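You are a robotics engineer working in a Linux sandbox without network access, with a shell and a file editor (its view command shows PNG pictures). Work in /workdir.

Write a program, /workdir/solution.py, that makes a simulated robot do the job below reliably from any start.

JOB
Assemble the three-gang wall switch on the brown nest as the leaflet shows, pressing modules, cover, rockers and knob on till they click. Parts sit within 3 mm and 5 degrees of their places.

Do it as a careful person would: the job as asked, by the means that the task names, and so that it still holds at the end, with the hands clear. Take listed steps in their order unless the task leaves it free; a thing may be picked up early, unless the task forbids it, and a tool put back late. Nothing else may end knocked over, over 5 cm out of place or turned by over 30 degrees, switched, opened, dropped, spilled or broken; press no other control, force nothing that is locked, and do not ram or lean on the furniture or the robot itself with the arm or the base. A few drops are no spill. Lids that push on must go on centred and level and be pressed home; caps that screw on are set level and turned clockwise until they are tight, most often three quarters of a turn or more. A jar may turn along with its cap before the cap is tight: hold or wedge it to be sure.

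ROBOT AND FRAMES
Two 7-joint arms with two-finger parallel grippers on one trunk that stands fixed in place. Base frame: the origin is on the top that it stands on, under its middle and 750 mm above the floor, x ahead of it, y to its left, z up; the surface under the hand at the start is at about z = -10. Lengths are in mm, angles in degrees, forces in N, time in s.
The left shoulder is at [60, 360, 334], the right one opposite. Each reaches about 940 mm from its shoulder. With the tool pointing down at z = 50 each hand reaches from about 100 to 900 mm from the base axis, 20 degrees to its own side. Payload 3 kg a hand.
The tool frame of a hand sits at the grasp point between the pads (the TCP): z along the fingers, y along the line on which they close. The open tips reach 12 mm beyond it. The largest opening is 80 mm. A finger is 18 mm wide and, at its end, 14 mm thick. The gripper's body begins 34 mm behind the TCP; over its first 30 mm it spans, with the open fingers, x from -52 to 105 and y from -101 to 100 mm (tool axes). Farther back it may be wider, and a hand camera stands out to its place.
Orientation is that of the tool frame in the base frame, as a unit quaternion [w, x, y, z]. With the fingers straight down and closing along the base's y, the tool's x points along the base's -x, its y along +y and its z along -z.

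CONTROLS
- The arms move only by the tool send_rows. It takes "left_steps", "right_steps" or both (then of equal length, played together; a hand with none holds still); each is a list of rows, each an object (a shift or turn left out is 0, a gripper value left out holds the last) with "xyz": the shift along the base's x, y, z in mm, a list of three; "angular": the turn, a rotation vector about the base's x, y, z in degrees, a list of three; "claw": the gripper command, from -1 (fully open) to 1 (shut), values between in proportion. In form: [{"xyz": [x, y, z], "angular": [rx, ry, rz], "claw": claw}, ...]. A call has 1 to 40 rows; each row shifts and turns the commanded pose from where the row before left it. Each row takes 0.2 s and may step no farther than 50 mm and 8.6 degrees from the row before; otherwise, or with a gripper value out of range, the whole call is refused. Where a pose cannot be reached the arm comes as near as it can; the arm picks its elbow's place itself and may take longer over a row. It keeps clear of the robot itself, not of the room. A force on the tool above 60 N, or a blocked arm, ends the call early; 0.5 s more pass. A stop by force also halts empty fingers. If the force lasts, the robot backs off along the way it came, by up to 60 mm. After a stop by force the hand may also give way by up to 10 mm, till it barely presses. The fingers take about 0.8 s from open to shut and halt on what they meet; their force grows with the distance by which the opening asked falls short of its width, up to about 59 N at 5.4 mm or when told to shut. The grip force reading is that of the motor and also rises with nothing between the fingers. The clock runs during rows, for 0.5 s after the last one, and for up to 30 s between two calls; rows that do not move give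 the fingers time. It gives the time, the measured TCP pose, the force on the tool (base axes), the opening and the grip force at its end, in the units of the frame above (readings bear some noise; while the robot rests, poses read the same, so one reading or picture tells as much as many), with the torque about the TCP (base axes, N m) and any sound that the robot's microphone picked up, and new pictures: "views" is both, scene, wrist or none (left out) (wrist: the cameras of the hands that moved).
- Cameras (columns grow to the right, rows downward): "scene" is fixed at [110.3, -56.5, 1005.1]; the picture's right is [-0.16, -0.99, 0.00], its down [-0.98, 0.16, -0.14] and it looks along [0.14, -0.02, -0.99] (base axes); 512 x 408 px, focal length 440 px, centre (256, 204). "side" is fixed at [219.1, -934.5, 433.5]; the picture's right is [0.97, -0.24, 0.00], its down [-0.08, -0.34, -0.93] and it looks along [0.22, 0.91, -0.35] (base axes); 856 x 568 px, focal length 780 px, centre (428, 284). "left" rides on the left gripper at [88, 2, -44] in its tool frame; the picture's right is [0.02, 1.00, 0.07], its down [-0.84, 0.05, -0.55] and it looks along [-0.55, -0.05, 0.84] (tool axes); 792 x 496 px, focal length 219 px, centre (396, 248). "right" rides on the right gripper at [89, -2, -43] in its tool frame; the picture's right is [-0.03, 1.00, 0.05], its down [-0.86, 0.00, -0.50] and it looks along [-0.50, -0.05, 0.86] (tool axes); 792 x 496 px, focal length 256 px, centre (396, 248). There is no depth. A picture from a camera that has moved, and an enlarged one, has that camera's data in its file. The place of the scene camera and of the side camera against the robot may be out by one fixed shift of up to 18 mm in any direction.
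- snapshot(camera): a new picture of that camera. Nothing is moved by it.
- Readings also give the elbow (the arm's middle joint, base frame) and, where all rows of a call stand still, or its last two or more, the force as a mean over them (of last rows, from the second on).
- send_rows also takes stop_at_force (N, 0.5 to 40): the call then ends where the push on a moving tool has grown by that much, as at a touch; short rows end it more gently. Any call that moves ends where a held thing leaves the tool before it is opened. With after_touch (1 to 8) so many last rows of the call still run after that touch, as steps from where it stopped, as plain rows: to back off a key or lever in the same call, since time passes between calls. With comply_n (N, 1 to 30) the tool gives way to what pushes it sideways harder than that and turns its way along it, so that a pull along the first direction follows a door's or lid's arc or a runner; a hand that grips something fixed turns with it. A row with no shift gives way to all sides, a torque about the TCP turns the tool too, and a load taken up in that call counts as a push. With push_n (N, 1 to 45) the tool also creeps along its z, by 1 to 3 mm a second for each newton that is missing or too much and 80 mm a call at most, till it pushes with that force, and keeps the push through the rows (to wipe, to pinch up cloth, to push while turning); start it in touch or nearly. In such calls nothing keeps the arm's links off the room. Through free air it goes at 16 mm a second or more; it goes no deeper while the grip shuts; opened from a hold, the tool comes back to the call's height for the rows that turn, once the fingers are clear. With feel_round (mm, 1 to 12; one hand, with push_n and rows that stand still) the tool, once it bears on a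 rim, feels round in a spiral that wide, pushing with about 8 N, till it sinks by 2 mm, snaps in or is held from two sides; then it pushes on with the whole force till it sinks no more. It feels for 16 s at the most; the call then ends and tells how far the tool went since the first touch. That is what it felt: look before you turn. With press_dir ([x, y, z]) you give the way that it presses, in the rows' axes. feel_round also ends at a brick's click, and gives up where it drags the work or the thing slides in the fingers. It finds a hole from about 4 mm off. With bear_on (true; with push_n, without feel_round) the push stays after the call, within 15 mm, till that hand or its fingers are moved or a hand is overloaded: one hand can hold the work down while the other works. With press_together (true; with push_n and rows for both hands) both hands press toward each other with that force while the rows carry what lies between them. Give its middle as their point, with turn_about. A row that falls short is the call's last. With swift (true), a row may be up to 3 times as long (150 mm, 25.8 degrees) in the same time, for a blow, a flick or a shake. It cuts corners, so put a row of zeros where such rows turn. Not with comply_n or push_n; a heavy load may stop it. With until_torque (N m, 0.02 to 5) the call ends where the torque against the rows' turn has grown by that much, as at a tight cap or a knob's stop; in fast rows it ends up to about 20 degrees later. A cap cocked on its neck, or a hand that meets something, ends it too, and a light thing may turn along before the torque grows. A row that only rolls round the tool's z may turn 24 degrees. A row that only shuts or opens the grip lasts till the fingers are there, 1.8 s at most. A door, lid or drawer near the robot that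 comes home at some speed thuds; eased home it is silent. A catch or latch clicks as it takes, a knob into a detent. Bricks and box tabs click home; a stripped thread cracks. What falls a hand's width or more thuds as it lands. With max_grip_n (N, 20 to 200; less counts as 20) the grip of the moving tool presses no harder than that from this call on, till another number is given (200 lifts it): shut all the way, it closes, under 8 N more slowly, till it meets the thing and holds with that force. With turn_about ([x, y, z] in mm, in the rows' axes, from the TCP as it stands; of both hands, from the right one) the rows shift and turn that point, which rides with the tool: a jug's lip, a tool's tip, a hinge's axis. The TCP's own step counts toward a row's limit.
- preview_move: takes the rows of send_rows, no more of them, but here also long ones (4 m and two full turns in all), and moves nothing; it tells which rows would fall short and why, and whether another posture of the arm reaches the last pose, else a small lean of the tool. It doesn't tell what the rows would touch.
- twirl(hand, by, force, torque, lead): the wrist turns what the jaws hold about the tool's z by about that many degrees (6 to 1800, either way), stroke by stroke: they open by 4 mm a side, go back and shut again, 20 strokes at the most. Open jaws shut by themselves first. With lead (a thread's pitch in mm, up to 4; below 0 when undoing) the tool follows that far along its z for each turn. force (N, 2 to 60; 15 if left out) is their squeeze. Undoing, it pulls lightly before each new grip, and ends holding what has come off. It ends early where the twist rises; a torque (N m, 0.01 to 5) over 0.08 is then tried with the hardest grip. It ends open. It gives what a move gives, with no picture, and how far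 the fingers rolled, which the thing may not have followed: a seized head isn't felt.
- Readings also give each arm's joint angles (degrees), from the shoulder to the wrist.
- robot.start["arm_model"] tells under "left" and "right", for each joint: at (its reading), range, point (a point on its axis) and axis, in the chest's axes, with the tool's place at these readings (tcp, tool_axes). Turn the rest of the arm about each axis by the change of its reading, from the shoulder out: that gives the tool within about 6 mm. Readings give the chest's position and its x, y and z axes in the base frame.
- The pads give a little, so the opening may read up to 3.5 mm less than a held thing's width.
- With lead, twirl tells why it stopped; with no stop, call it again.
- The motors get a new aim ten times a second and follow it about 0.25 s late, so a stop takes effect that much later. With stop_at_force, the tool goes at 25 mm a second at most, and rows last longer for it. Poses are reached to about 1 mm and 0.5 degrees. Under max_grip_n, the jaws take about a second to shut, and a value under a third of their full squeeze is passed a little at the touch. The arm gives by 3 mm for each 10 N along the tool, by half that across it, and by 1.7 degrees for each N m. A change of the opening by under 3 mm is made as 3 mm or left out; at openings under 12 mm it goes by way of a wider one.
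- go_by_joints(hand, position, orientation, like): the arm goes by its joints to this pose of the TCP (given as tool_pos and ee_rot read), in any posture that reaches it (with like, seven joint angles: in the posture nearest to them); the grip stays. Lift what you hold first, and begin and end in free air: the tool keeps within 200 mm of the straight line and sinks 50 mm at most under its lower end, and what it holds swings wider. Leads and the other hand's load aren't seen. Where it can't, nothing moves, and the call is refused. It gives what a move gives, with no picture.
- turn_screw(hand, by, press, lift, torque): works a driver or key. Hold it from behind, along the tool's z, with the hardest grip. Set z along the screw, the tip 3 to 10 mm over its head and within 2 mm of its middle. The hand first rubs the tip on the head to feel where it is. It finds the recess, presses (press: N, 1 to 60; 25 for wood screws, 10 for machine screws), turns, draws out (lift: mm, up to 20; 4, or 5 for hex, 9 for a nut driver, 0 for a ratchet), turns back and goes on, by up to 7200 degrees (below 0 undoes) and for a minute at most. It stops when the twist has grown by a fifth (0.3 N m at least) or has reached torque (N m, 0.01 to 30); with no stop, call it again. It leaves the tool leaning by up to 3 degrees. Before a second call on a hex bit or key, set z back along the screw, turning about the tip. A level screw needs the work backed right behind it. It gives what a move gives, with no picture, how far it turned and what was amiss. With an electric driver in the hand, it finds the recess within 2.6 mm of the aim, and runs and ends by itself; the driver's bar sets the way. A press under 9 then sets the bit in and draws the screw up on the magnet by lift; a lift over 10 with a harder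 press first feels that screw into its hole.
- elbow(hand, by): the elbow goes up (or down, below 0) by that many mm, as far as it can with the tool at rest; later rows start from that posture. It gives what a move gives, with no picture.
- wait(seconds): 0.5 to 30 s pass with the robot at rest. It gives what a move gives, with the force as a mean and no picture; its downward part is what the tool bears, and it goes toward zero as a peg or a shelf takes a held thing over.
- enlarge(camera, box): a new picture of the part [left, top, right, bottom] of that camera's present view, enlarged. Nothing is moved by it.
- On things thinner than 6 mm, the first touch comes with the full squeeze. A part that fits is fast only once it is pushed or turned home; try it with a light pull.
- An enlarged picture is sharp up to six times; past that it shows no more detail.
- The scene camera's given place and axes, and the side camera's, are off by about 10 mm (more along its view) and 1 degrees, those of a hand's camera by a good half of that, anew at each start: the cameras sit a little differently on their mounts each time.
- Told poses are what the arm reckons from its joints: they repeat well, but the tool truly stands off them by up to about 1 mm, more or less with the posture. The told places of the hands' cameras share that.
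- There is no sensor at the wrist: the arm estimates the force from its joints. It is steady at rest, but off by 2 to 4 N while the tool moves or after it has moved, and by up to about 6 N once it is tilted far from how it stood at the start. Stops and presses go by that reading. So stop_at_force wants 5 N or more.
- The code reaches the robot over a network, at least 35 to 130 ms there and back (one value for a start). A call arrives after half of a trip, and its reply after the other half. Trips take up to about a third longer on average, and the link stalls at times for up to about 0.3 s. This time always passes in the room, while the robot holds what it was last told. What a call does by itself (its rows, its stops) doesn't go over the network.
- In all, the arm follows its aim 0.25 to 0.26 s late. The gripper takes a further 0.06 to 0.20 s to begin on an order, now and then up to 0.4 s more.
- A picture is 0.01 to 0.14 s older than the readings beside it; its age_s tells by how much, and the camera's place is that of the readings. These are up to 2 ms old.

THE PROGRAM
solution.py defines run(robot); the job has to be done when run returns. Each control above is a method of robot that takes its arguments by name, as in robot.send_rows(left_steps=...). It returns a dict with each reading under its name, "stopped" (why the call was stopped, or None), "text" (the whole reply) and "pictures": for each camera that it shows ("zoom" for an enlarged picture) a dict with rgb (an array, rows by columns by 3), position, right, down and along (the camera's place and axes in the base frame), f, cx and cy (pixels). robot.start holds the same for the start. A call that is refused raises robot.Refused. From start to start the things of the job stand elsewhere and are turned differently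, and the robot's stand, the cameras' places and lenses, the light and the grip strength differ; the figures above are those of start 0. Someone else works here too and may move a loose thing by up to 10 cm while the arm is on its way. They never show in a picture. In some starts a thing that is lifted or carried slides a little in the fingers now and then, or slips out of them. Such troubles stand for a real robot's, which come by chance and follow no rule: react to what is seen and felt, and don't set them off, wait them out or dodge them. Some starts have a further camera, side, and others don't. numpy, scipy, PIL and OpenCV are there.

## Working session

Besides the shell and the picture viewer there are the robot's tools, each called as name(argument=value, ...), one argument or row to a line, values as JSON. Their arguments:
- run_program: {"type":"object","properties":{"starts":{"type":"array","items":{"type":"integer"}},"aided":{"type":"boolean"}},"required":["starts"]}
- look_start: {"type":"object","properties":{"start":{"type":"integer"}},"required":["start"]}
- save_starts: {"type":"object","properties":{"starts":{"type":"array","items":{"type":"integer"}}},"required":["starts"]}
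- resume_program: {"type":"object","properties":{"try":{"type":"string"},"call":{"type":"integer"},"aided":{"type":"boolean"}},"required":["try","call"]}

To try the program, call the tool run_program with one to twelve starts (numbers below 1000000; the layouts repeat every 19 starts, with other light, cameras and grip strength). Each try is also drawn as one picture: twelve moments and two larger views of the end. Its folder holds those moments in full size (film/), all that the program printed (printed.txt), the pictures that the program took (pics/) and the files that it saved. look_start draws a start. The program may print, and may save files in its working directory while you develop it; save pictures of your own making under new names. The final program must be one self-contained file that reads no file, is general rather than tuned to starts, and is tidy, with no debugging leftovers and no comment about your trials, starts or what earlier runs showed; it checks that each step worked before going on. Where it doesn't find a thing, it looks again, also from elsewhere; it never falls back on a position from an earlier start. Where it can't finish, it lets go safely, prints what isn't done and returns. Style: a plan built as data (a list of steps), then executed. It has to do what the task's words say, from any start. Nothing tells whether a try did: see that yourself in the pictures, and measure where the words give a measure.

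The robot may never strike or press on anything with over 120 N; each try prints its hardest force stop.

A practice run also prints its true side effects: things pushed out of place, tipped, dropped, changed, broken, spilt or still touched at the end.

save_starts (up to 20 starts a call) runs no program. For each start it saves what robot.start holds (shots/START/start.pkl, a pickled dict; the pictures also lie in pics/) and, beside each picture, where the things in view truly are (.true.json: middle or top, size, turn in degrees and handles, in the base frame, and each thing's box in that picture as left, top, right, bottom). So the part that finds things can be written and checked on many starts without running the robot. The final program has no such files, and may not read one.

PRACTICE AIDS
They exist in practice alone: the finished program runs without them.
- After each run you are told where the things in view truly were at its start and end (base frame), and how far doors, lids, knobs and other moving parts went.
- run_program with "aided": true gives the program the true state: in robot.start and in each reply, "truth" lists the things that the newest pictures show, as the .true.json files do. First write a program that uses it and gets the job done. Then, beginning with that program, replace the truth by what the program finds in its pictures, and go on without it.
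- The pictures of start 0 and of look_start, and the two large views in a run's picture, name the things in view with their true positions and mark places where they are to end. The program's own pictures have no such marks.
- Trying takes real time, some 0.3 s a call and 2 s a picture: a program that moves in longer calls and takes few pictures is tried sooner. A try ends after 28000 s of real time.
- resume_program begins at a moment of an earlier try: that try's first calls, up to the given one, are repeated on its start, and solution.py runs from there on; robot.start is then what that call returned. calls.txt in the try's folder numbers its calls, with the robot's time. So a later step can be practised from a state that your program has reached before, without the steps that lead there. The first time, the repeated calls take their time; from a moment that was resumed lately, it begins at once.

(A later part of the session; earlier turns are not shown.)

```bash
                                             for order in itertools.permutations(looks)), reverse=True)
    return order if best > 2 and best > second + 0.3 else None


class Scout:
    """Keeps what is known of the bench in step with what the hands' cameras show."""

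    def __init__(self, arms):
        self.arms, self.bench = arms, arms.bench

    def view(self, but=None, points=None, margin=0.0):
        view = self.arms.active.look(points, margin)
        view.screens += self.bench.fixtures() + self.bench.small_things(but)
        return view

    def look_from(self, place, distance, yaws=(0, -50, 50, -100, 100), tilts=(30, 45)):
        """Takes a camera to that distance from a place, looking down on it."""
        mount = self.arms.active.mount
        poses = [pointing(place, yaw, tilt) @ shift(*-apply(mount, [0, 0, distance])) for yaw in yaws for tilt in tilts]
        self.arms.go_to_any(poses, np.linspace(0, 2, len(poses)))

    def survey(self):
        """Finds the leaflet and the bare mat from high over everything."""
        hand, bench, views = self.arms.active, self.bench, []
        for pose in OVERVIEWS:
            hand.move(pose, within=5)
            views.append(hand.look())
            bench.note_bare_mat(views[-1])
        self.overviews = views
        self.fit_leaflet(views, spot_leaflet(views, bench.table))

    def fit_leaflet(self, views, pose):
        leaflet = self.bench.leaflet
        pose = shift(z=self.bench.table - pose[2, 3]) @ rigid(pose)
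        leaflet.pose, _ = max((fit_pose(views, leaflet.shape, pose @ grow(size), (18, 18, 0, 0, 0, 4, 4), 28)
                               for size in (0.93, 1.0, 1.07)), key=lambda fit: fit[1])
        self.bench.map_ground()

    def read_leaflet(self):
        """The modules and the parts that go on them, each from left to right."""
        leaflet = self.bench.leaflet
        for across, tilt in ((0, -10), (70, -5), (-50, -15), (110, 0)):
            place = apply(leaflet.pose, [across, 0, 0]) + [0, 0, 350]
            self.arms.go_to_any([pointing(place, heading(leaflet.pose[:3, 1]) + yaw, tilt) for yaw in (0, -20, 20)],
                                np.array([0, 2, 2]))
            hand = self.arms.active
            self.fit_leaflet([*self.overviews, hand.look(apply(leaflet.pose, leaflet.shape.points), 25)], leaflet.pose)
            modules, caps = (read_order(hand.look(apply(leaflet.pose, on_leaflet(places)), 25), leaflet.pose, looks)
                             for places, looks in ((MODULE_TOPS, MODULE_LOOKS), (FROM_ABOVE, CAP_LOOKS)))
            if modules and caps and modules.index("dimmer module") == caps.index("knob"):
                return modules, caps
        raise Trouble("the leaflet could not be read")

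    def judge(self, view, thing, poses, spread, reach):
        """The best fit from any of these poses, with how well its edges and colours match."""
        fits = [fit_pose([view], thing.shape, pose, spread, reach) for pose in poses]
        return max(((quality * agreement(view, thing.shape, pose), pose) for pose, quality in fits),
                   key=lambda fit: fit[0], default=(0, None))

    def recognise(self, thing, place):
        """The likeliest pose of a thing that lies near a place, with how well it matches."""
        bench, shape = self.bench, thing.shape
        slack = 0.5 * shape.radius + 4
        view = self.view(thing, place[None], shape.radius + slack)
        levels = [bench.table] + [bench.table + STAND_TOP] * (thing.name == "grid frame")
        poses = [shape.resting(turn(z=yaw) @ turn(x=x, y=y) @ grow(bench.size), view.on_level(view.project(place), level + 8), level)
                 for level in levels for x, y in thing.rests
                 for yaw in range(0, 360 // thing.folds if (x + y) % 180 == 0 else 360, 12)]
        matches = sorted(match_colours(view, shape, poses, slack), key=lambda match: -match[0])
        likely = []
        for score, pose in matches:
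            if score > max(0.35, 0.8 * matches[0][0]) and all(
                    norm(turn_between(rigid(pose), rigid(other))) > 20 or abs(pose[2, 3] - other[2, 3]) > 5 for other in likely):
                likely.append(pose)
        free_size = 7 if thing is bench.nest else 0
        return self.judge(view, thing, likely[:8], (4, 4, 0, 0, 0, 10, free_size), 4 + shape.radius / 10)

    def search_here(self, things, centre, reach):
        """Looks for the things within reach of a place that the camera has in view."""
        bench = self.bench
        view = self.view()
        bench.note_bare_mat(view)
        places = lattice(*(np.arange(-reach, reach, 2.0) + middle for middle in centre[:2]), [bench.table + 12])[:, :, 0]
        pixels = view.project(places)
        seen, clear = likeness(view, pixels), unscreened(view, pixels)
        for thing in things:
            open_to_view = cv2.erode(clear.astype(np.float32), disc(1))
            cells = []
            for colour in thing.badge:
                found = patches(seen[colour] * open_to_view, (1 - seen["mat"]) * open_to_view, thing.shape.radius / 2)
                cells += [cell for cell in found[:3] if all(norm(np.subtract(cell, other)) > 4 for other in cells)]
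            for cell in cells:
                score, pose = self.recognise(thing, places[cell])
                if score > SURE:
                    thing.pose = pose
                    thing.last_place = thing.middle
                    clear &= render(view, thing.shape, pose, pixels) < 0
                    break

    def find(self, *wanted):
        """Looks for things, first near where they were, then all over the bench."""
        bench = self.bench
        lookouts = [(thing.last_place, distance, yaws) for thing in wanted if thing.last_place is not None
                    for distance, yaws in ((260, (0, -40, 40)), (320, (80, -80, 130, -130)))]
        lookouts += [(station, 450, (0, -50, 50, -100, 100)) for station in STATIONS]
        for place, distance, yaws in lookouts:
            missing = [thing for thing in wanted if thing.pose is None]
            if not missing:
                return
            with suppress(Trouble):
                self.look_from([*place[:2], bench.table], distance, yaws)
                self.search_here(missing, place, 0.62 * distance)

    def check(self, thing, spread=(7, 7, 0, 0, 0, 7, 0), reach=9):
        """Measures a thing anew from close by; forgets its pose if it is not there."""
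        view = self.view(thing, apply(thing.pose, thing.shape.points), reach + 2)
        score, pose = self.judge(view, thing, [thing.pose], spread, reach)
        thing.last_place = thing.middle
        thing.pose = pose if score > SURE else None
        return thing.pose is not None


E
cat > src/j_job.py <<'E'
# ----------------------------------------------------------------------------------------------
# The job
# ----------------------------------------------------------------------------------------------

COVER_SEAT, ROCKER_SEAT, KNOB_SEAT = GRID_TOP - 3.9, GRID_TOP + 3.75, GRID_TOP + 10.75
ATTEMPTS = 10


@dataclass(frozen=True)
class Step:
    part: str
    slot: int       # -1 is left, 1 is right
    height: float   # of the part's seat over the nest's foot
    entry: float    # how far over its seat the part begins to engage
    guide: str      # the thing by which it is lined up


def make_plan(modules, caps):
    """The leaflet's steps, given the modules and the parts on them from left to right."""
    return [Step("grid frame", 0, BAR_TOP, 5, "nest"),
            *(Step(modules[slot + 1], slot, GRID_TOP, 18.2, "grid frame") for slot in (0, 1, -1)),
            Step("cover frame", 0, COVER_SEAT, 10, "grid frame"),
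            *(Step(name, caps.index(name) - 1, ROCKER_SEAT, 6, "cover frame")
              for name in ("red rocker", "white rocker")),
            Step("knob", caps.index("knob") - 1, KNOB_SEAT, 9, "cover frame")]


class Job:
    def __init__(self, robot):
        self.link = Link(robot)
        self.arms = Arms(self.link)
        self.bench, self.scout, self.planner = self.arms.bench, Scout(self.arms), Planner(self.arms)
        self.load = None

    def get_ready(self):
        """Calibrates the cameras high over the bench, maps it and feels for the table's height."""
        for hand in self.arms.hands:
            hand.move(shift(-30, 0, 390 - hand.pose[2, 3]) @ hand.pose, within=5)
        for hand in self.arms.hands:
            for yaw in (0, 30, -30):
                hand.move(pointing(hand.shoulder + [340, 0, 46], yaw, 55), within=5)
                if hand.calibrate():
                    break
            else:
                raise Trouble(f"the {hand.side} camera does not show its fingers")
        self.arms.left.move(self.arms.left.parking, within=5)
        self.scout.survey()
        self.feel_table()

    def feel_table(self):
        bench = self.bench
        room = ndimage.distance_transform_edt(bench.bare) * CELL * COARSE
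        cost = norm(COARSE_PLACES - [350, -100]) + 10 * np.maximum(60 - room, 0)
        spots = COARSE_PLACES.reshape(-1, 2)[np.argsort(cost, None)[:600:20]]
        self.arms.go_to_any([pointing((*spot, bench.table + TIP + 50)) for spot in spots], np.linspace(0, 2, len(spots)))
        hand = self.arms.active
        hand.move(shift(z=-32) @ hand.pose)
        if not hand.feel_toward(shift(z=-40) @ hand.pose, 2, 6):
            raise Trouble("the table was not felt")
        bench.table = hand.pose[2, 3] - TIP - 0.4
        hand.rise(50)

    def find_things(self):
        bench, scout = self.bench, self.scout
        nest, grid = bench.nest, bench.things["grid frame"]
        scout.find(nest)
        if nest.pose is None:
            raise Trouble("the nest was not found")
        bench.map_ground()
        scout.look_from(nest.middle, 230, tilts=(20, 35))
        view = scout.view(nest, apply(nest.pose, nest.shape.points), 10)
        _, nest.pose = scout.judge(view, nest, [nest.pose, nest.pose @ turn(z=180)], (6, 6, 0, 0, 0, 3, 3), 8)
        bench.size = size_of(nest.pose)
        scout.find(*bench.things.values())
        if grid.pose is not None:
            under = shift(*grid.middle[:2], bench.table) @ turn(z=heading(grid.pose[:3, 0]))
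            bench.stand.pose = under
        bench.map_ground()

    def seat(self, step):
        return rigid(self.bench.nest.pose @ shift(step.slot * SLOT_PITCH, 0, step.height))

    def misfit(self, step):
        """How far the part lies beside its seat and over it, and by how much it is turned from it."""
        part, seat = self.bench.things[step.part], self.seat(step)
        offset = apply(inv(seat), part.pose[:3, 3])
        return norm(offset[:2]), offset[2], min(norm(turn_between(alike, rigid(part.pose))) for alike in part.alike(seat))

    def carry_out(self, step):
        part = self.bench.things[step.part]
        for _ in range(ATTEMPTS):
            try:
                if part.pose is None:
                    self.scout.find(part)
                if part.pose is None:
                    break
                move = self.reach_for(part, self.seat(step))
                self.pick(part, move)
                self.put(part, move, step)
                if move.to_seat and self.press_home(part, step):
                    return
            except Trouble as trouble:
                print(f"{part.name}: {trouble}; trying again")
                self.recover(part)
        raise Trouble(f"the {part.name} could not be fitted")

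    def reach_for(self, part, seat):
        """Brings a hand over the part, sees that it still lies there and returns the move to make."""
        for _ in range(4):
            move, way = self.planner.next_move(part, seat)
            move.hand.move(*way)
            move.hand.set_opening(move.grip.width + 2 * PLAY)
            before = part.pose
            if not self.scout.check(part):
                raise Trouble("it is not where it was")
            if apart(rigid(before), rigid(part.pose)) < 1.5:
                return replace(move, take=rigid(part.pose) @ move.grip.hold)
        raise Trouble("it cannot be measured well")

    def pick(self, part, move):
        hand = move.hand
        hand.move(shift(z=max(apply(part.pose, part.shape.points)[:, 2].max() + TIP + 4 - move.take[2, 3], 0)) @ move.take,
                  within=0.7)
        if hand.feel_toward(move.take, 4, 7):
            if hand.pose[2, 3] > move.take[2, 3] + 3:
                raise Trouble("the fingers met something")
            hand.rise(1)
        hand.set_opening(0)
        if not -3.5 < hand.opening - move.grip.width < 2:
            raise Trouble(f"the fingers closed to {hand.opening:.0f} mm instead of {move.grip.width:.0f}")
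        self.load = replace(move.grip, hold=inv(rigid(part.pose)) @ hand.pose)
        part.pose = None

    def measure_hold(self, part, view, spread, reach):
        """Sees how the part sits in the fingers."""
        hand = self.arms.active
        if hand.opening < self.load.width - 3.5:
            raise Trouble("it has slipped from the grip")
        tool, held = view.pose @ inv(hand.mount), inv(self.load.hold) @ grow(self.bench.size)
        change, quality = align([(view, part.shape, lambda by: tool @ nudge(np.eye(4), by) @ held)], spread, reach)
        if quality < 0.35:
            raise Trouble("it does not show in the fingers")
        self.load.hold = inv(rigid(nudge(np.eye(4), change) @ held))
        return tool @ nudge(np.eye(4), change) @ held

    def put(self, part, move, step):
        hand, bench, goal = move.hand, self.bench, move.goal
        relief = bench.relief()
        hover = hover_height(part, goal, bench.size, relief)
        way = self.arms.way_to(hand, shift(z=hover) @ goal @ self.load.hold, [goal @ self.load.hold],
                               [load_points(part, self.load.hold, bench.size)])
        if way is None:
            raise Trouble("there is no way to carry it")
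        hand.move(*way)
        guide = bench.things[step.guide]
        entry = step.entry * bench.size + 2 if move.to_seat else 4
        for look in range(4):
            points = apply(hand.pose, load_points(part, self.load.hold, bench.size))
            if move.to_seat:
                points = np.vstack([points, apply(guide.pose, guide.shape.points)])
            view = self.scout.view(guide, points, 6)
            held = self.measure_hold(part, view, (7, 1.5, 7, 2, 12, 2, 0), 9)
            if move.to_seat:
                view.screens.append((part.shape, held))
                seen, quality = fit_pose([view], guide.shape, guide.pose, (3, 3, 2, 0, 0, 2, 0), 4)
                goal = seen @ inv(guide.pose) @ move.goal if quality > 0.35 else move.goal
            gap = release_gaps((move.goal @ self.load.hold)[None], self.load.width, relief)[0]
            over = shift(z=max(entry, gap + 1)) @ goal @ self.load.hold
            if norm((over - hand.pose)[:2, 3]) < 0.35 and apart(over, hand.pose) < 1:
                break
            hand.move(shift(z=max(hand.pose[2, 3] - over[2, 3], 0)) @ over, over, pace=10, within=0.4)
        release = shift(z=gap) @ goal @ self.load.hold
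        hand.feel_toward(shift(z=release[2, 3] - hand.pose[2, 3]) @ hand.pose, 2, 14 if move.to_seat else 7)
        hand.set_opening(self.load.width + 2 * PLAY)
        self.load = None
        part.pose = move.goal @ grow(bench.size) if move.to_seat else self.planner.settled(part, goal)
        part.last_place = part.middle
        hand.rise(30)

    def press_home(self, part, step):
        bench, seat = self.bench, self.seat(step)
        pose = part.pose
        self.scout.check(part, (3, 3, 6, 6, 6, 3, 0), 6)
        part.pose = pose
        if not part.pushes:
            return True
        around, others = bench.relief(), bench.relief(part)
        options = []
        for rank, push in enumerate(part.pushes):
            fingers = finger_points(push.opening * bench.size)
            for yaw, side in itertools.product((0, 180), (-1, 1)):
                tool = seat @ pointing((side * push.offset, 0, 0), push.yaw + yaw)
                tool = shift(z=-around.headroom(apply(tool, fingers), 0)) @ tool
                if others.headroom(apply(tool, fingers), 0) > 0.3:
                    options.append((tool, push.opening * bench.size, rank))
        tools, openings, ranks = zip(*options)
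        self.arms.active.set_opening(openings[0])
        index = self.arms.go_to_any(tools, np.array(ranks), step.entry + 5)
        hand, clicks = self.arms.active, self.link.clicks
        hand.set_opening(openings[index])
        hand.feel_toward(shift(z=-6) @ tools[index], 3, 6)
        for force in (12, 22, 32, 39, 45):
            hand.send([{}] * 4, push_n=force)
            if self.link.clicks > clicks:
                break
        hand.rise(45)
        self.scout.check(part, (3, 3, 6, 6, 6, 3, 0), 6)
        part.pose = pose
        return True

    def recover(self, part):
        hand = self.arms.active
        if self.load is not None:
            part.pose, part.last_place, self.load = None, hand.pose[:3, 3], None
        hand.set_opening(hand.opening + 2 * PLAY)
        hand.rise(30)


def run(robot):
    job = Job(robot)
    try:
        job.get_ready()
        plan = make_plan(*job.scout.read_leaflet())
        job.find_things()
        for step in plan:
            job.carry_out(step)
    except Trouble as trouble:
        print(f"Not done: {trouble}")
    job.arms.park()
E
sed -i 's/^from dataclasses import/from contextlib import suppress\nfrom dataclasses import/' src/a_geom.py
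cat > z_debug.py <<'E'


# ---- debug tail (not part of the final program)
import pickle as _pk, time as _tm, builtins as _bi, traceback as _tb
np.set_printoptions(precision=1,suppress=True,linewidth=200)
_T0=_tm.time();_F=open('debug.txt','w');_V=[];_FITS=[];_J=[];_SUM=[]
def _log(*a): _bi.print('%4.0f'%(_tm.time()-_T0),*a,file=_F,flush=True)
def print(*a): _log('PRINT',*a);_SUM.append('!'+' '.join(map(str,a))[:110])
def _wrap(owner,name,after):
    f=owner[name] if isinstance(owner,dict) else getattr(owner,name)
    def g(*a,**k):
        r=f(*a,**k);after(r,*a,**k);return r
    owner.__setitem__(name,g) if isinstance(owner,dict) else setattr(owner,name,g)
def _p(T): return 'None' if T is None else '%s yaw%.1f tilt%.1f'%(T[:3,3],heading(T[:3,1])-90,np.degrees(np.arccos(np.clip(rigid(T)[2,2],-1,1))))
def _tp(T): return '%s yaw%.0f tilt%.0f'%(T[:3,3],heading(T[:3,1])-90,np.degrees(np.arcsin(np.clip(T[2,0],-1,1))))
def _look(v,h,*a,**k): v.id=len(_V);_V.append(dict(jpg=cv2.imencode('.png',v.rgb)[1],pose=v.pose,focal=v.focal,centre=v.centre,cast=v.cast,mat=v.mat,tool=h.pose,width=h.opening,side=h.side))
_wrap(Hand,'look',_look)
def _name(shape):
    for t in([*_J[0].bench.things.values(),_J[0].bench.stand,_J[0].bench.leaflet] if _J else []):
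        if t.shape is shape: return t.name
    return [k for k,v in globals().items() if v is shape][0]
def _align(r,sights,spread,reach):
    v,sh,f=sights[-1];n=_name(sh)
    _FITS.append(dict(view=v.id,name=n,pose=f(r[0]),start=f(0*r[0]),q=r[1],screens=[(_name(s),p) for s,p in v.screens],spread=spread,reach=reach))
    if _tb.extract_stack(limit=4)[0].name!='judge': _log('   fit#%d v%d'%(len(_FITS)-1,v.id),n,'q%.2f'%r[1],r[0])
_wrap(globals(),'align',_align)
def _judge(r,s,v,t,poses,*a):
    k=[i for i in range(len(_FITS)-len(poses),len(_FITS)) if np.allclose(_FITS[i]['pose'],r[1])] if len(poses) else []
    _log('  judge',_tb.extract_stack(limit=3)[0].name,t.name,'v%d'%v.id,'%.2f'%r[0],*(['fit#%d q%.2f'%(k[0],_FITS[k[0]]['q']),_p(r[1]),'d',(r[1]-_FITS[k[0]]['start'])[:3,3]] if k else []))
_wrap(Scout,'judge',_judge)
def _call(r,s,c,**k):
    if c=='preview_move' and 'every row is in reach' not in r['text']: _log('  preview',r['text'][:260])
    if c in('send_rows','go_by_joints','elbow','wait'):
        h='left' if 'left_steps' in k or k.get('hand')=='left' else 'right';rows=k.get(h+'_steps',[]);o={a:b for a,b in k.items() if a not in(h+'_steps','max_grip_n')}
        _log('   ',c[:4],h[0],len(rows),o or '','t%.0f'%r['clock'],r[h+'_tool_pos'],'F',r[h+'_ft_force'],'w',r[h+'_width'],('q %s'%np.round(r[h+'_joint angles']).astype(int)) if len(rows)>8 or not rows else '',r.get('heard') or '',('STOP '+r['stopped'][:120]) if r['stopped'] else '')
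        if r.get('heard'): _SUM.append(str(r['heard'])+str(k.get('push_n','')))
_wrap(Link,'call',_call)
_wrap(Job,'__init__',lambda r,j,*a:_J.append(j))
_wrap(Job,'feel_table',lambda r,j:_log('TABLE',j.bench.table))
_wrap(Job,'find_things',lambda r,j:(_log('SIZE',j.bench.size),_SUM.append('table %.1f size %.3f'%(j.bench.table,j.bench.size)),[_log('FOUND',t.name,_p(t.pose)) for t in j.bench.things.values()]))
_wrap(globals(),'read_order',lambda r,*a:(_log('ORDER',r),_SUM.append(''.join(n[0] for n in r or '?'))))
def _nm(r,s,part,seat,*a):
    m=r[0];_log('MOVE',part.name,m.hand.side,'seat' if m.to_seat else 'DETOUR','cost %.1f'%m.cost,'w%.0f'%m.grip.width,'take',_tp(m.take),'put',_tp(m.goal@m.grip.hold),len(r[1]))
_wrap(Planner,'next_move',_nm)
_wrap(Job,'pick',lambda r,j,p,m:_SUM.append(p.name[:4]+':'+m.hand.side[0].upper()+('' if m.to_seat else '~')))
_wrap(Job,'carry_out',lambda r,j,s:_log('DONE',s.part))
_run=run
def run(robot):
    try: _run(robot)
    finally:
        b=_J[0].bench
        _pk.dump(dict(views=_V,fits=_FITS,ground=b.ground.astype(np.float16),table=b.table,size=b.size,nest=b.nest.pose,leaflet=b.leaflet.pose,stand=b.stand.pose),open('log.pkl','wb'))
        _bi.print(' '.join(_SUM),'| %.0f s'%(_tm.time()-_T0))
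E
echo 'cat src/*.py z_debug.py > solution.py; python3 -m pyflakes solution.py 2>/dev/null | head; python3 -c "import ast;ast.parse(open(\"solution.py\").read())"' > mk.sh; sh mk.sh; python3 -c "import dev"; df -h . | tail -1
```

```text
/dev/vda        252G  2.4G   79G   3% /
```

run_program(
  starts=[5],
  aided=true,
)

```text
start 5: the program ran to its end; ended at 437 s after 423 calls; force stops 0; side effects: none; picture: runs/015_start5/film.png
truly, at the start (base frame, mm): grid frame middle [282.0, 128.0, 14.0], turned -90.0 degrees; light switch module middle [359.0, -324.0, 9.0], turned -70.0 degrees; dimmer module middle [280.0, -135.0, 10.0], turned -158.0 degrees; heater switch module middle [233.0, -88.0, 9.0], turned -67.0 degrees; cover frame middle [469.0, 213.0, 4.0], turned 101.0 degrees; white rocker middle [464.0, -257.0, 3.0], turned 154.0 degrees; red rocker middle [449.0, -333.0, 3.0], turned 133.0 degrees; dimmer knob middle [494.0, -111.0, 6.0], turned -156.0 degrees; switch leaflet middle [628.0, -110.0, 137.0], turned -91.0 degrees; boxed wall switch middle [664.0, -467.0, 97.0], turned -72.0 degrees; switch bench bin middle [626.0, 302.0, 29.0], turned -65.0 degrees; boxed wall switch middle [666.0, -467.0, 58.0], turned -75.0 degrees; boxed wall switch middle [668.0, -466.0, 19.0], turned -78.0 degrees
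truly, at the end (base frame, mm): grid frame middle [343.0, -43.0, 34.0], turned -90.0 degrees; light switch module middle [359.0, -324.0, 9.0], turned -70.0 degrees; dimmer module middle [343.0, -43.0, 37.0], turned -90.0 degrees; heater switch module middle [301.0, -163.0, 10.0], turned -135.0 degrees; cover frame middle [469.0, 213.0, 4.0], turned 101.0 degrees; white rocker middle [464.0, -257.0, 3.0], turned 154.0 degrees; red rocker middle [449.0, -333.0, 3.0], turned 133.0 degrees; dimmer knob middle [494.0, -111.0, 6.0], turned -156.0 degrees
ldh wkr table -0.9 size 0.951 grid:R dimm:L~ dimm:L snap32 heat:L~ heat:L !heater module: stopped in row 9 (left hand): the held thing left the tool; the commanded pose is now the measu !heater module: the fingers closed to 20 mm instead of 18; trying again !heater module: it is not where it was; trying again heat:L~ heat:L~ heat:L~ heat:L~ heat:L~ heat:L~ !Not done: the heater module could not be fitted | 341 s
```

```bash
cd /workdir && wc -l src/*.py z_debug.py && cat src/a_geom.py src/b_shapes.py
```

```text
  207 src/a_geom.py
  185 src/b_shapes.py
  182 src/c_fit.py
   96 src/d_colour.py
   64 src/e_chain.py
  167 src/f_hand.py
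   87 src/g_bench.py
  262 src/h_plan.py
  181 src/i_scout.py
  229 src/j_job.py
   53 z_debug.py
 1713 total
"""Assembles the three-gang wall switch on its nest, as the leaflet shows.

Lengths are in mm, angles in degrees, forces in N. A pose is a 4 x 4 matrix.
"""
import itertools
from contextlib import suppress
from dataclasses import dataclass, replace
from functools import cached_property

import cv2
import numpy as np
from scipy import ndimage
from scipy.spatial import ConvexHull
from scipy.spatial.transform import Rotation

# ----------------------------------------------------------------------------------------------
# Poses and solids
# ----------------------------------------------------------------------------------------------


def shift(x=0.0, y=0.0, z=0.0):
    pose = np.eye(4)
    pose[:3, 3] = x, y, z
    return pose


def turn(x=0.0, y=0.0, z=0.0):
    """The pose that turns by this rotation vector."""
    pose = np.eye(4)
    pose[:3, :3] = cv2.Rodrigues(np.radians([x, y, z]))[0]
    return pose


def grow(factor):
    return np.diag([factor, factor, factor, 1.0])


def frame(origin, axes):
    pose = shift(*origin)
    pose[:3, :3] = Rotation.from_matrix(np.transpose(axes)).as_matrix()
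    return pose


inv = np.linalg.inv


def apply(pose, points):
    return np.asarray(points, float) @ pose[:3, :3].T + pose[:3, 3]


def apply_each(poses, points):
    return points @ poses[:, :3, :3].transpose(0, 2, 1) + poses[:, None, :3, 3]


def norm(vectors):
    return np.linalg.norm(vectors, axis=-1)


def turn_between(a, b):
    """The rotation vector, in base axes, that turns pose a into pose b."""
    return Rotation.from_matrix(b[:3, :3] @ a[:3, :3].T).as_rotvec(degrees=True)


def blend(a, b, share):
    pose = turn(*(share * turn_between(a, b))) @ a
    pose[:3, 3] = a[:3, 3] + share * (b[:3, 3] - a[:3, 3])
    return pose


def nudge(pose, by):
    """The pose shifted by by[:3], turned in place by by[3:6] and grown by by[6] percent."""
    moved = turn(*by[3:6]) @ pose @ grow(1 + by[6] / 100)
    moved[:3, 3] = pose[:3, 3] + by[:3]
    return moved


def heading(vector):
    return np.degrees(np.arctan2(vector[1], vector[0]))


def size_of(pose):
    return norm(pose[:3, 0])


def rigid(pose):
    return pose @ grow(1 / size_of(pose))


def pointing(position, yaw=0.0, tilt=0.0):
    """A tool pose with the fingers down and the camera toward the robot; a tilt lifts the camera."""
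    return shift(*position) @ turn(z=yaw) @ turn(y=180 + tilt)


def lattice(*axes):
    return np.stack(np.meshgrid(*axes, indexing="ij"), -1)


def disc(radius):
    return cv2.getStructuringElement(cv2.MORPH_ELLIPSE, (2 * round(radius) + 1,) * 2)


class Convex:
    """The convex hull of some points, with its face planes and its edges."""

    def __init__(self, points, colour=None):
        self.points, self.colour = np.array(points, float), colour
        hull = ConvexHull(self.points)
        self.planes = np.unique(hull.equations.round(5), axis=0)
        self.edges = []
        for face, neighbours in enumerate(hull.neighbors):
            for corner, other in enumerate(neighbours):
                normals = hull.equations[[face, other], :3]
                if face < other and normals[0] @ normals[1] < 0.998:
                    self.edges.append((np.delete(hull.simplices[face], corner), normals))

    def span(self, origin, rays, swell=0.0):
        """Where rays from one origin enter and leave, in units of their length."""
        rate = self.planes[:, :3] @ rays.T
        rate[np.abs(rate) < 1e-9] = 1e-9
        at = -(self.planes[:, :3] @ origin + self.planes[:, 3] - swell)[:, None] / rate
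        return np.where(rate < 0, at, 0).max(0), np.where(rate > 0, at, np.inf).min(0)

    def distance(self, points):
        """A lower bound of the points' distance; negative inside."""
        return (points @ self.planes[:, :3].T + self.planes[:, 3]).max(-1)


class Shape:
    """A union of convex solids, less some convex holes."""

    def __init__(self, solids, holes=(), spacing=1.5):
        self.solids, self.holes, self.spacing = list(solids), list(holes), spacing
        self.points = np.vstack([solid.points for solid in self.solids])
        self.low, self.high = self.points.min(0), self.points.max(0)
        self.middle = (self.low + self.high) / 2
        self.radius = norm(self.points - self.middle).max()

    def moved(self, pose):
        def each(bodies):
            return [Convex(apply(pose, body.points), body.colour) for body in bodies]
        return Shape(each(self.solids), each(self.holes), self.spacing)

    def cast(self, origin, rays):
        """For each ray, where it first meets the shape (inf if never) and which solid that is."""
        gaps = [hole.span(origin, rays, 0.01) for hole in self.holes]
        hits = []
        for solid in self.solids:
            enter, leave = solid.span(origin, rays)
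            for begin, end in gaps * 2:
                enter = np.where((begin <= enter) & (enter < end), end, enter)
            hits.append(np.where(enter < leave, enter, np.inf))
        return np.min(hits, 0), np.argmin(hits, 0)

    def heights(self, pose, places):
        """How high the shape at this pose reaches over some places; -inf beside it."""
        above = np.append(pose[:2, 3], 1e5)
        rays = np.column_stack([places, np.zeros(len(places))]) - above
        return 1e5 * (1 - self.cast(apply(inv(pose), above), rays @ inv(pose)[:3, :3].T)[0])

    def resting(self, attitude, place, level):
        """The pose with this attitude that has its middle over a place and its lowest point at a level."""
        pose = shift(*(place[:2] - apply(attitude, self.middle)[:2])) @ attitude
        return shift(z=level - apply(pose, self.points)[:, 2].min()) @ pose

    @cached_property
    def edge_samples(self):
        """Points along all edges, with the edge's direction and the normals of its two faces."""
        points, tangents, normals = [], [], []
        for body in self.solids + self.holes:
            for ends, pair in body.edges:
                a, b = body.points[ends]
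                length = norm(b - a)
                count = int(length / self.spacing + 0.6)
                for share in (np.arange(count) + 0.5) / max(count, 1):
                    points.append(a + share * (b - a))
                    tangents.append((b - a) / length)
                    normals.append(pair)
        points = np.array(points)
        real = np.ones(len(points), bool)
        for hole in self.holes:
            real &= hole.distance(points) > -0.02
        return points[real], np.array(tangents)[real], np.array(normals)[real]


def outline(width, length, z, radius=0.0, at=(0, 0), steps=4):
    """The corners of a level rectangle, rounded if a radius is given."""
    points = []
    for sx, sy in itertools.product((-1, 1), repeat=2):
        for angle in np.linspace(0, np.pi / 2, steps + 1) if radius else [0]:
            points.append([at[0] + sx * (width / 2 - radius + radius * np.cos(angle)),
                           at[1] + sy * (length / 2 - radius + radius * np.sin(angle)), z])
    return points


def circle(diameter, z, at=(0, 0), steps=16):
    angles = np.arange(steps) * 2 * np.pi / steps
    return [[at[0] + diameter / 2 * np.cos(a), at[1] + diameter / 2 * np.sin(a), z] for a in angles]


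def block(width, length, low, high, radius=0.0, at=(0, 0)):
    return outline(width, length, low, radius, at) + outline(width, length, high, radius, at)


def rod(diameter, low, high, at=(0, 0), steps=16):
    return circle(diameter, low, at, steps) + circle(diameter, high, at, steps)


# ----------------------------------------------------------------------------------------------
# What the things look like, at their nominal size
# Seen from the nest's label, x points to the right, y away and z up.
# ----------------------------------------------------------------------------------------------

BAR_TOP, GRID_TOP, SLOT_PITCH, STAND_TOP = 33.4, 38.2, 22.9, 12.0
LEAFLET_FACE = shift(z=5) @ turn(x=60)


def finger_shape():
    """The finger on the tool's +y side, at an opening of zero."""
    def layer(half_width, inner, outer):
        corner = [(half_width - 4.12 * (1 - np.cos(a)), 11.94 - 4.12 * (1 - np.sin(a)))
                  for a in np.linspace(0, np.pi / 2, 5)]
        return [[side * x, y, z] for x, z in corner + [(half_width, -5.53)]
                for side in (-1, 1) for y in (inner, outer)]
    shank = [[side * x, y, z] for side in (-1, 1) for x, y, z in
             ((9.03, 7.99, -6), (9.03, 15.6, -6), (10.37, 18.24, -24), (10.37, 26.11, -24))]
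    vee = ((-2.28, -0.03), (2.28, -0.03), (0, 1.51))
    grooves = [Convex([[u, y, z] for u, y in vee for z in (-5.53, 11.94)]),
               Convex([[x, y, 3.3 + u] for u, y in vee for x in (-8.71, 8.71)])]
    return Shape([Convex(layer(8.71, -0.03, 9.46), "black"), Convex(layer(8.77, 9.46, 14.36), "white"),
                  Convex(shank, "white")], grooves, 1.0)


def nest_shape():
    solids = [Convex(block(139.2, 99.6, 1, 7) + block(137.2, 97.6, 0, 8), "steel"),
              Convex(block(44.4, 1, 13.9, 26.2, at=(0, -37.25)), "white")]
    solids += [Convex(block(74.9, 13.55, 8, BAR_TOP, at=(0, y)), "brown") for y in (-30.87, 30.87)]
    return Shape(solids, spacing=2.5)


def stand_shape():
    rails = [Convex(block(8, 60, 3, STAND_TOP, at=(x, 0)), "brown") for x in (-37, 37)]
    return Shape([Convex(block(111, 60, 0, 3), "steel")] + rails, spacing=2.5)


def leaflet_shape():
    return Shape([Convex(block(420, 300, -3, 0, at=(0, 150)), "white")], spacing=10).moved(LEAFLET_FACE)


def grid_shape():
    slots = [Convex(block(21.55, 43.55, 0, 4.8, at=(k * SLOT_PITCH, 0))) for k in (-1, 0, 1)]
    bores = [Convex(rod(5.9, 0, 4.8, (0, y), 12)) for y in (-30.87, 30.87)]
    return Shape([Convex(block(79.7, 79.7, 0, 4.8, 3.1), "grey")], slots + bores, 2.5)


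def module_solids(colour):
    return [Convex(outline(17.6, 38.45, -18.2) + block(21.2, 42.8, -13.2, 0), colour),
            Convex(block(21.9, 47.7, 0, 1.7), colour)]


def switch_shape(colour, mark):
    head = Convex(block(18.9, 39.95, 1.7, 7.35) + outline(17, 37.8, 8.75), colour)
    marks = [Convex(block(8, 8, 8.2, 8.8, at=(0, y)), mark) for y in (-10, 10)]
    return Shape(module_solids(colour) + [head] + marks)


def dimmer_shape():
    return Shape(module_solids("blue") + [Convex(block(21.7, 47.45, 1.7, 9.7), "white"),
                                          Convex(rod(6.05, 9.7, 17.8) + circle(3.5, 19.75), "steel")])


def rocker_shape(colour):
    halves = [Convex([[x, side * y, z] for x in (-11.25, 11.25)
                      for y, z in ((-4, 0.3), (-4, 6.8), (0, 0), (23.9, 0), (23.9, 8.85))], colour)
              for side in (-1, 1)]
    return Shape(halves + [Convex(block(9.7, 2.5, 6.8, 7.35), "amber")], [Convex(block(19.5, 40.6, 0, 5))])


def knob_shape():
    body = Convex(rod(21.05, 0, 12.8, steps=32) + circle(19.1, 14, steps=32), "white")
    return Shape([body, Convex(rod(15.05, 13, 14.05, steps=32), "tan")], [Convex(rod(6.4, 0, 9))])


def cover_shape():
    body = Convex(block(86, 86, 0, 9.35, 4.3) + outline(82.7, 82.7, 11, 4), "tan")
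    return Shape([body], [Convex(block(69.15, 48.85, 3.9, 11)), Convex(block(80.6, 80.6, 0, 3.9, 3))], 2.5)


def box(*spans):
    return Convex(lattice(*spans).reshape(-1, 3))


def skin(spans, spacing=16):
    """Points all over the faces of a box."""
    points = lattice(*(np.linspace(low, high, int((high - low) / spacing) + 2) for low, high in spans))
    outer = np.ones(points.shape[:3], bool)
    outer[1:-1, 1:-1, 1:-1] = False
    return points[outer]


FINGER = finger_shape()
KNUCKLE = Shape([box((-11, 11), (2, 27), (-37, -24))])
PALM_BOXES = (((-20, 20), (-101, 101), (-45, -34)), ((-30, 30), (-102, 102), (-100, -45)),
              ((-52, -26), (-13, 13), (-92, -48)))
PALM = Shape([box(*spans) for spans in PALM_BOXES])
CAMERA_BOXES = (((72, 104), (-20, 20), (-58, -43)), ((72, 116), (-20, 20), (-87, -56)),
                ((35, 66), (-7, 7), (-110, -79)))
HAND_POINTS = np.vstack([*map(skin, PALM_BOXES + CAMERA_BOXES), *(circle(96, z) for z in range(-260, -99, 32))])
EASEL = Shape([Convex(outline(424, 196, 0, at=(0, 96)) + outline(424, 8, 5, at=(0, 3))
                      + outline(424, 10, 266, at=(0, 154)))])
ARM_BASE = Shape([box((-160, 84), (-85, 85), (-25, 0)), Convex(rod(130, 0, 400)),
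                  Convex(circle(146, 0) + outline(60, 185, 0, at=(-125, 0)) + circle(130, 140)
                         + outline(60, 120, 100, at=(-125, 0)))])
POST = Shape([Convex(rod(104, -25, 12)), Convex(rod(56, 0, 500))])


@dataclass(frozen=True)
class Pinch:
    """Two faces by which a part can be held. The fingertips should reach `bite` below its point."""
    point: tuple
    axis: tuple
    width: float
    bite: float
    cost: float = 0.0


@dataclass(frozen=True)
class Push:
    """A way to press on a seated part: the fingers' yaw from the part's y, opening and sideways offset."""
    yaw: float
    opening: float
    offset: float = 0.0


@dataclass(eq=False)
class Thing:
    name: str
    shape: Shape
    badge: tuple = ()       # the colours by which it is spotted
    rests: tuple = ((0, 0),)    # the turns about its x and y with which it can lie
    pinches: tuple = ()
    pushes: tuple = ()
    drop: float = 0.0       # how far over its seat it may be let go
    folds: int = 2          # its symmetry about z
    pose: np.ndarray = None     # None while it is not known where it lies
    last_place: np.ndarray = None
    seated: bool = False

    @property
    def middle(self):
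        return apply(self.pose, self.shape.middle)

    def alike(self, pose):
        return [pose @ turn(z=360 * k / self.folds) for k in range(self.folds)]


def make_things():
    x, y, z = np.eye(3)
    faces = ((0, 0), (0, 87), (0, 180), (87, 0))

    def module(name, shape, badge, top, width, rests, pushes):
        pinches = (Pinch((0, 0, 4), y, 47.7, 11), Pinch((0, 0, 6), x, width, 3.5, 1),
                   *(Pinch((0, side * 13, (top - 18.2) / 2), z, top + 18.2, 9, 2) for side in (-1, 1)))
        return Thing(name, shape, badge, rests, pinches, pushes, drop=11.5)

    def rocker(colour):
        pinches = (Pinch((0, 0, 4.4), y, 47.8, 3.4), Pinch((0, 0, 4.4), x, 22.5, 3.4, 1))
        return Thing(f"{colour} rocker", rocker_shape(colour), (colour,), faces, pinches,
                     (Push(0, 14), Push(90, 0)), drop=6)

    on_switch = (Push(0, 10), Push(90, 0), Push(90, 0, 4.5))
    grid_pinches = (Pinch((0, 0, 2.4), x, 24.25, 8),
                    *(Pinch((0, side * 30.8, 2.4), y, 18.1, 8, 2) for side in (-1, 1)))
    cover_pinches = (*(Pinch((0, side * 33.7, 7), y, 18.6, 3.5) for side in (-1, 1)),
                     *(Pinch((side * 38.8, 0, 7), x, 8.4, 3.5, 0.5) for side in (-1, 1)))
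    knob_pinches = tuple(Pinch((0, 0, 7), turn(z=yaw)[:3, 1], 21.05, 5.5) for yaw in range(0, 180, 30))
    things = (
        Thing("nest", nest_shape(), ("steel", "brown"), folds=1),
        Thing("cover frame", cover_shape(), ("tan",), faces[::2], cover_pinches,
              (Push(0, 54), Push(90, 72)), drop=11),
        Thing("grid frame", grid_shape(), ("grey", "steel"), pinches=grid_pinches, drop=0.5),
        module("dimmer module", dimmer_shape(), ("blue", "white"), 9.7, 21.7, faces + ((0, 135),),
               (Push(0, 12), Push(90, 10))),
        module("heater module", switch_shape("orange", "amber"), ("orange",), 8.75, 18.9, faces, on_switch),
        module("light module", switch_shape("black", "amber"), ("black", "grey"), 8.75, 18.9, faces, on_switch),
        rocker("red"),
        Thing("knob", knob_shape(), ("tan", "white"), faces[:3], knob_pinches,
              (Push(0, 0), Push(90, 0)), drop=3, folds=12),
        rocker("white"),
    )
    return {thing.name: thing for thing in things}
```

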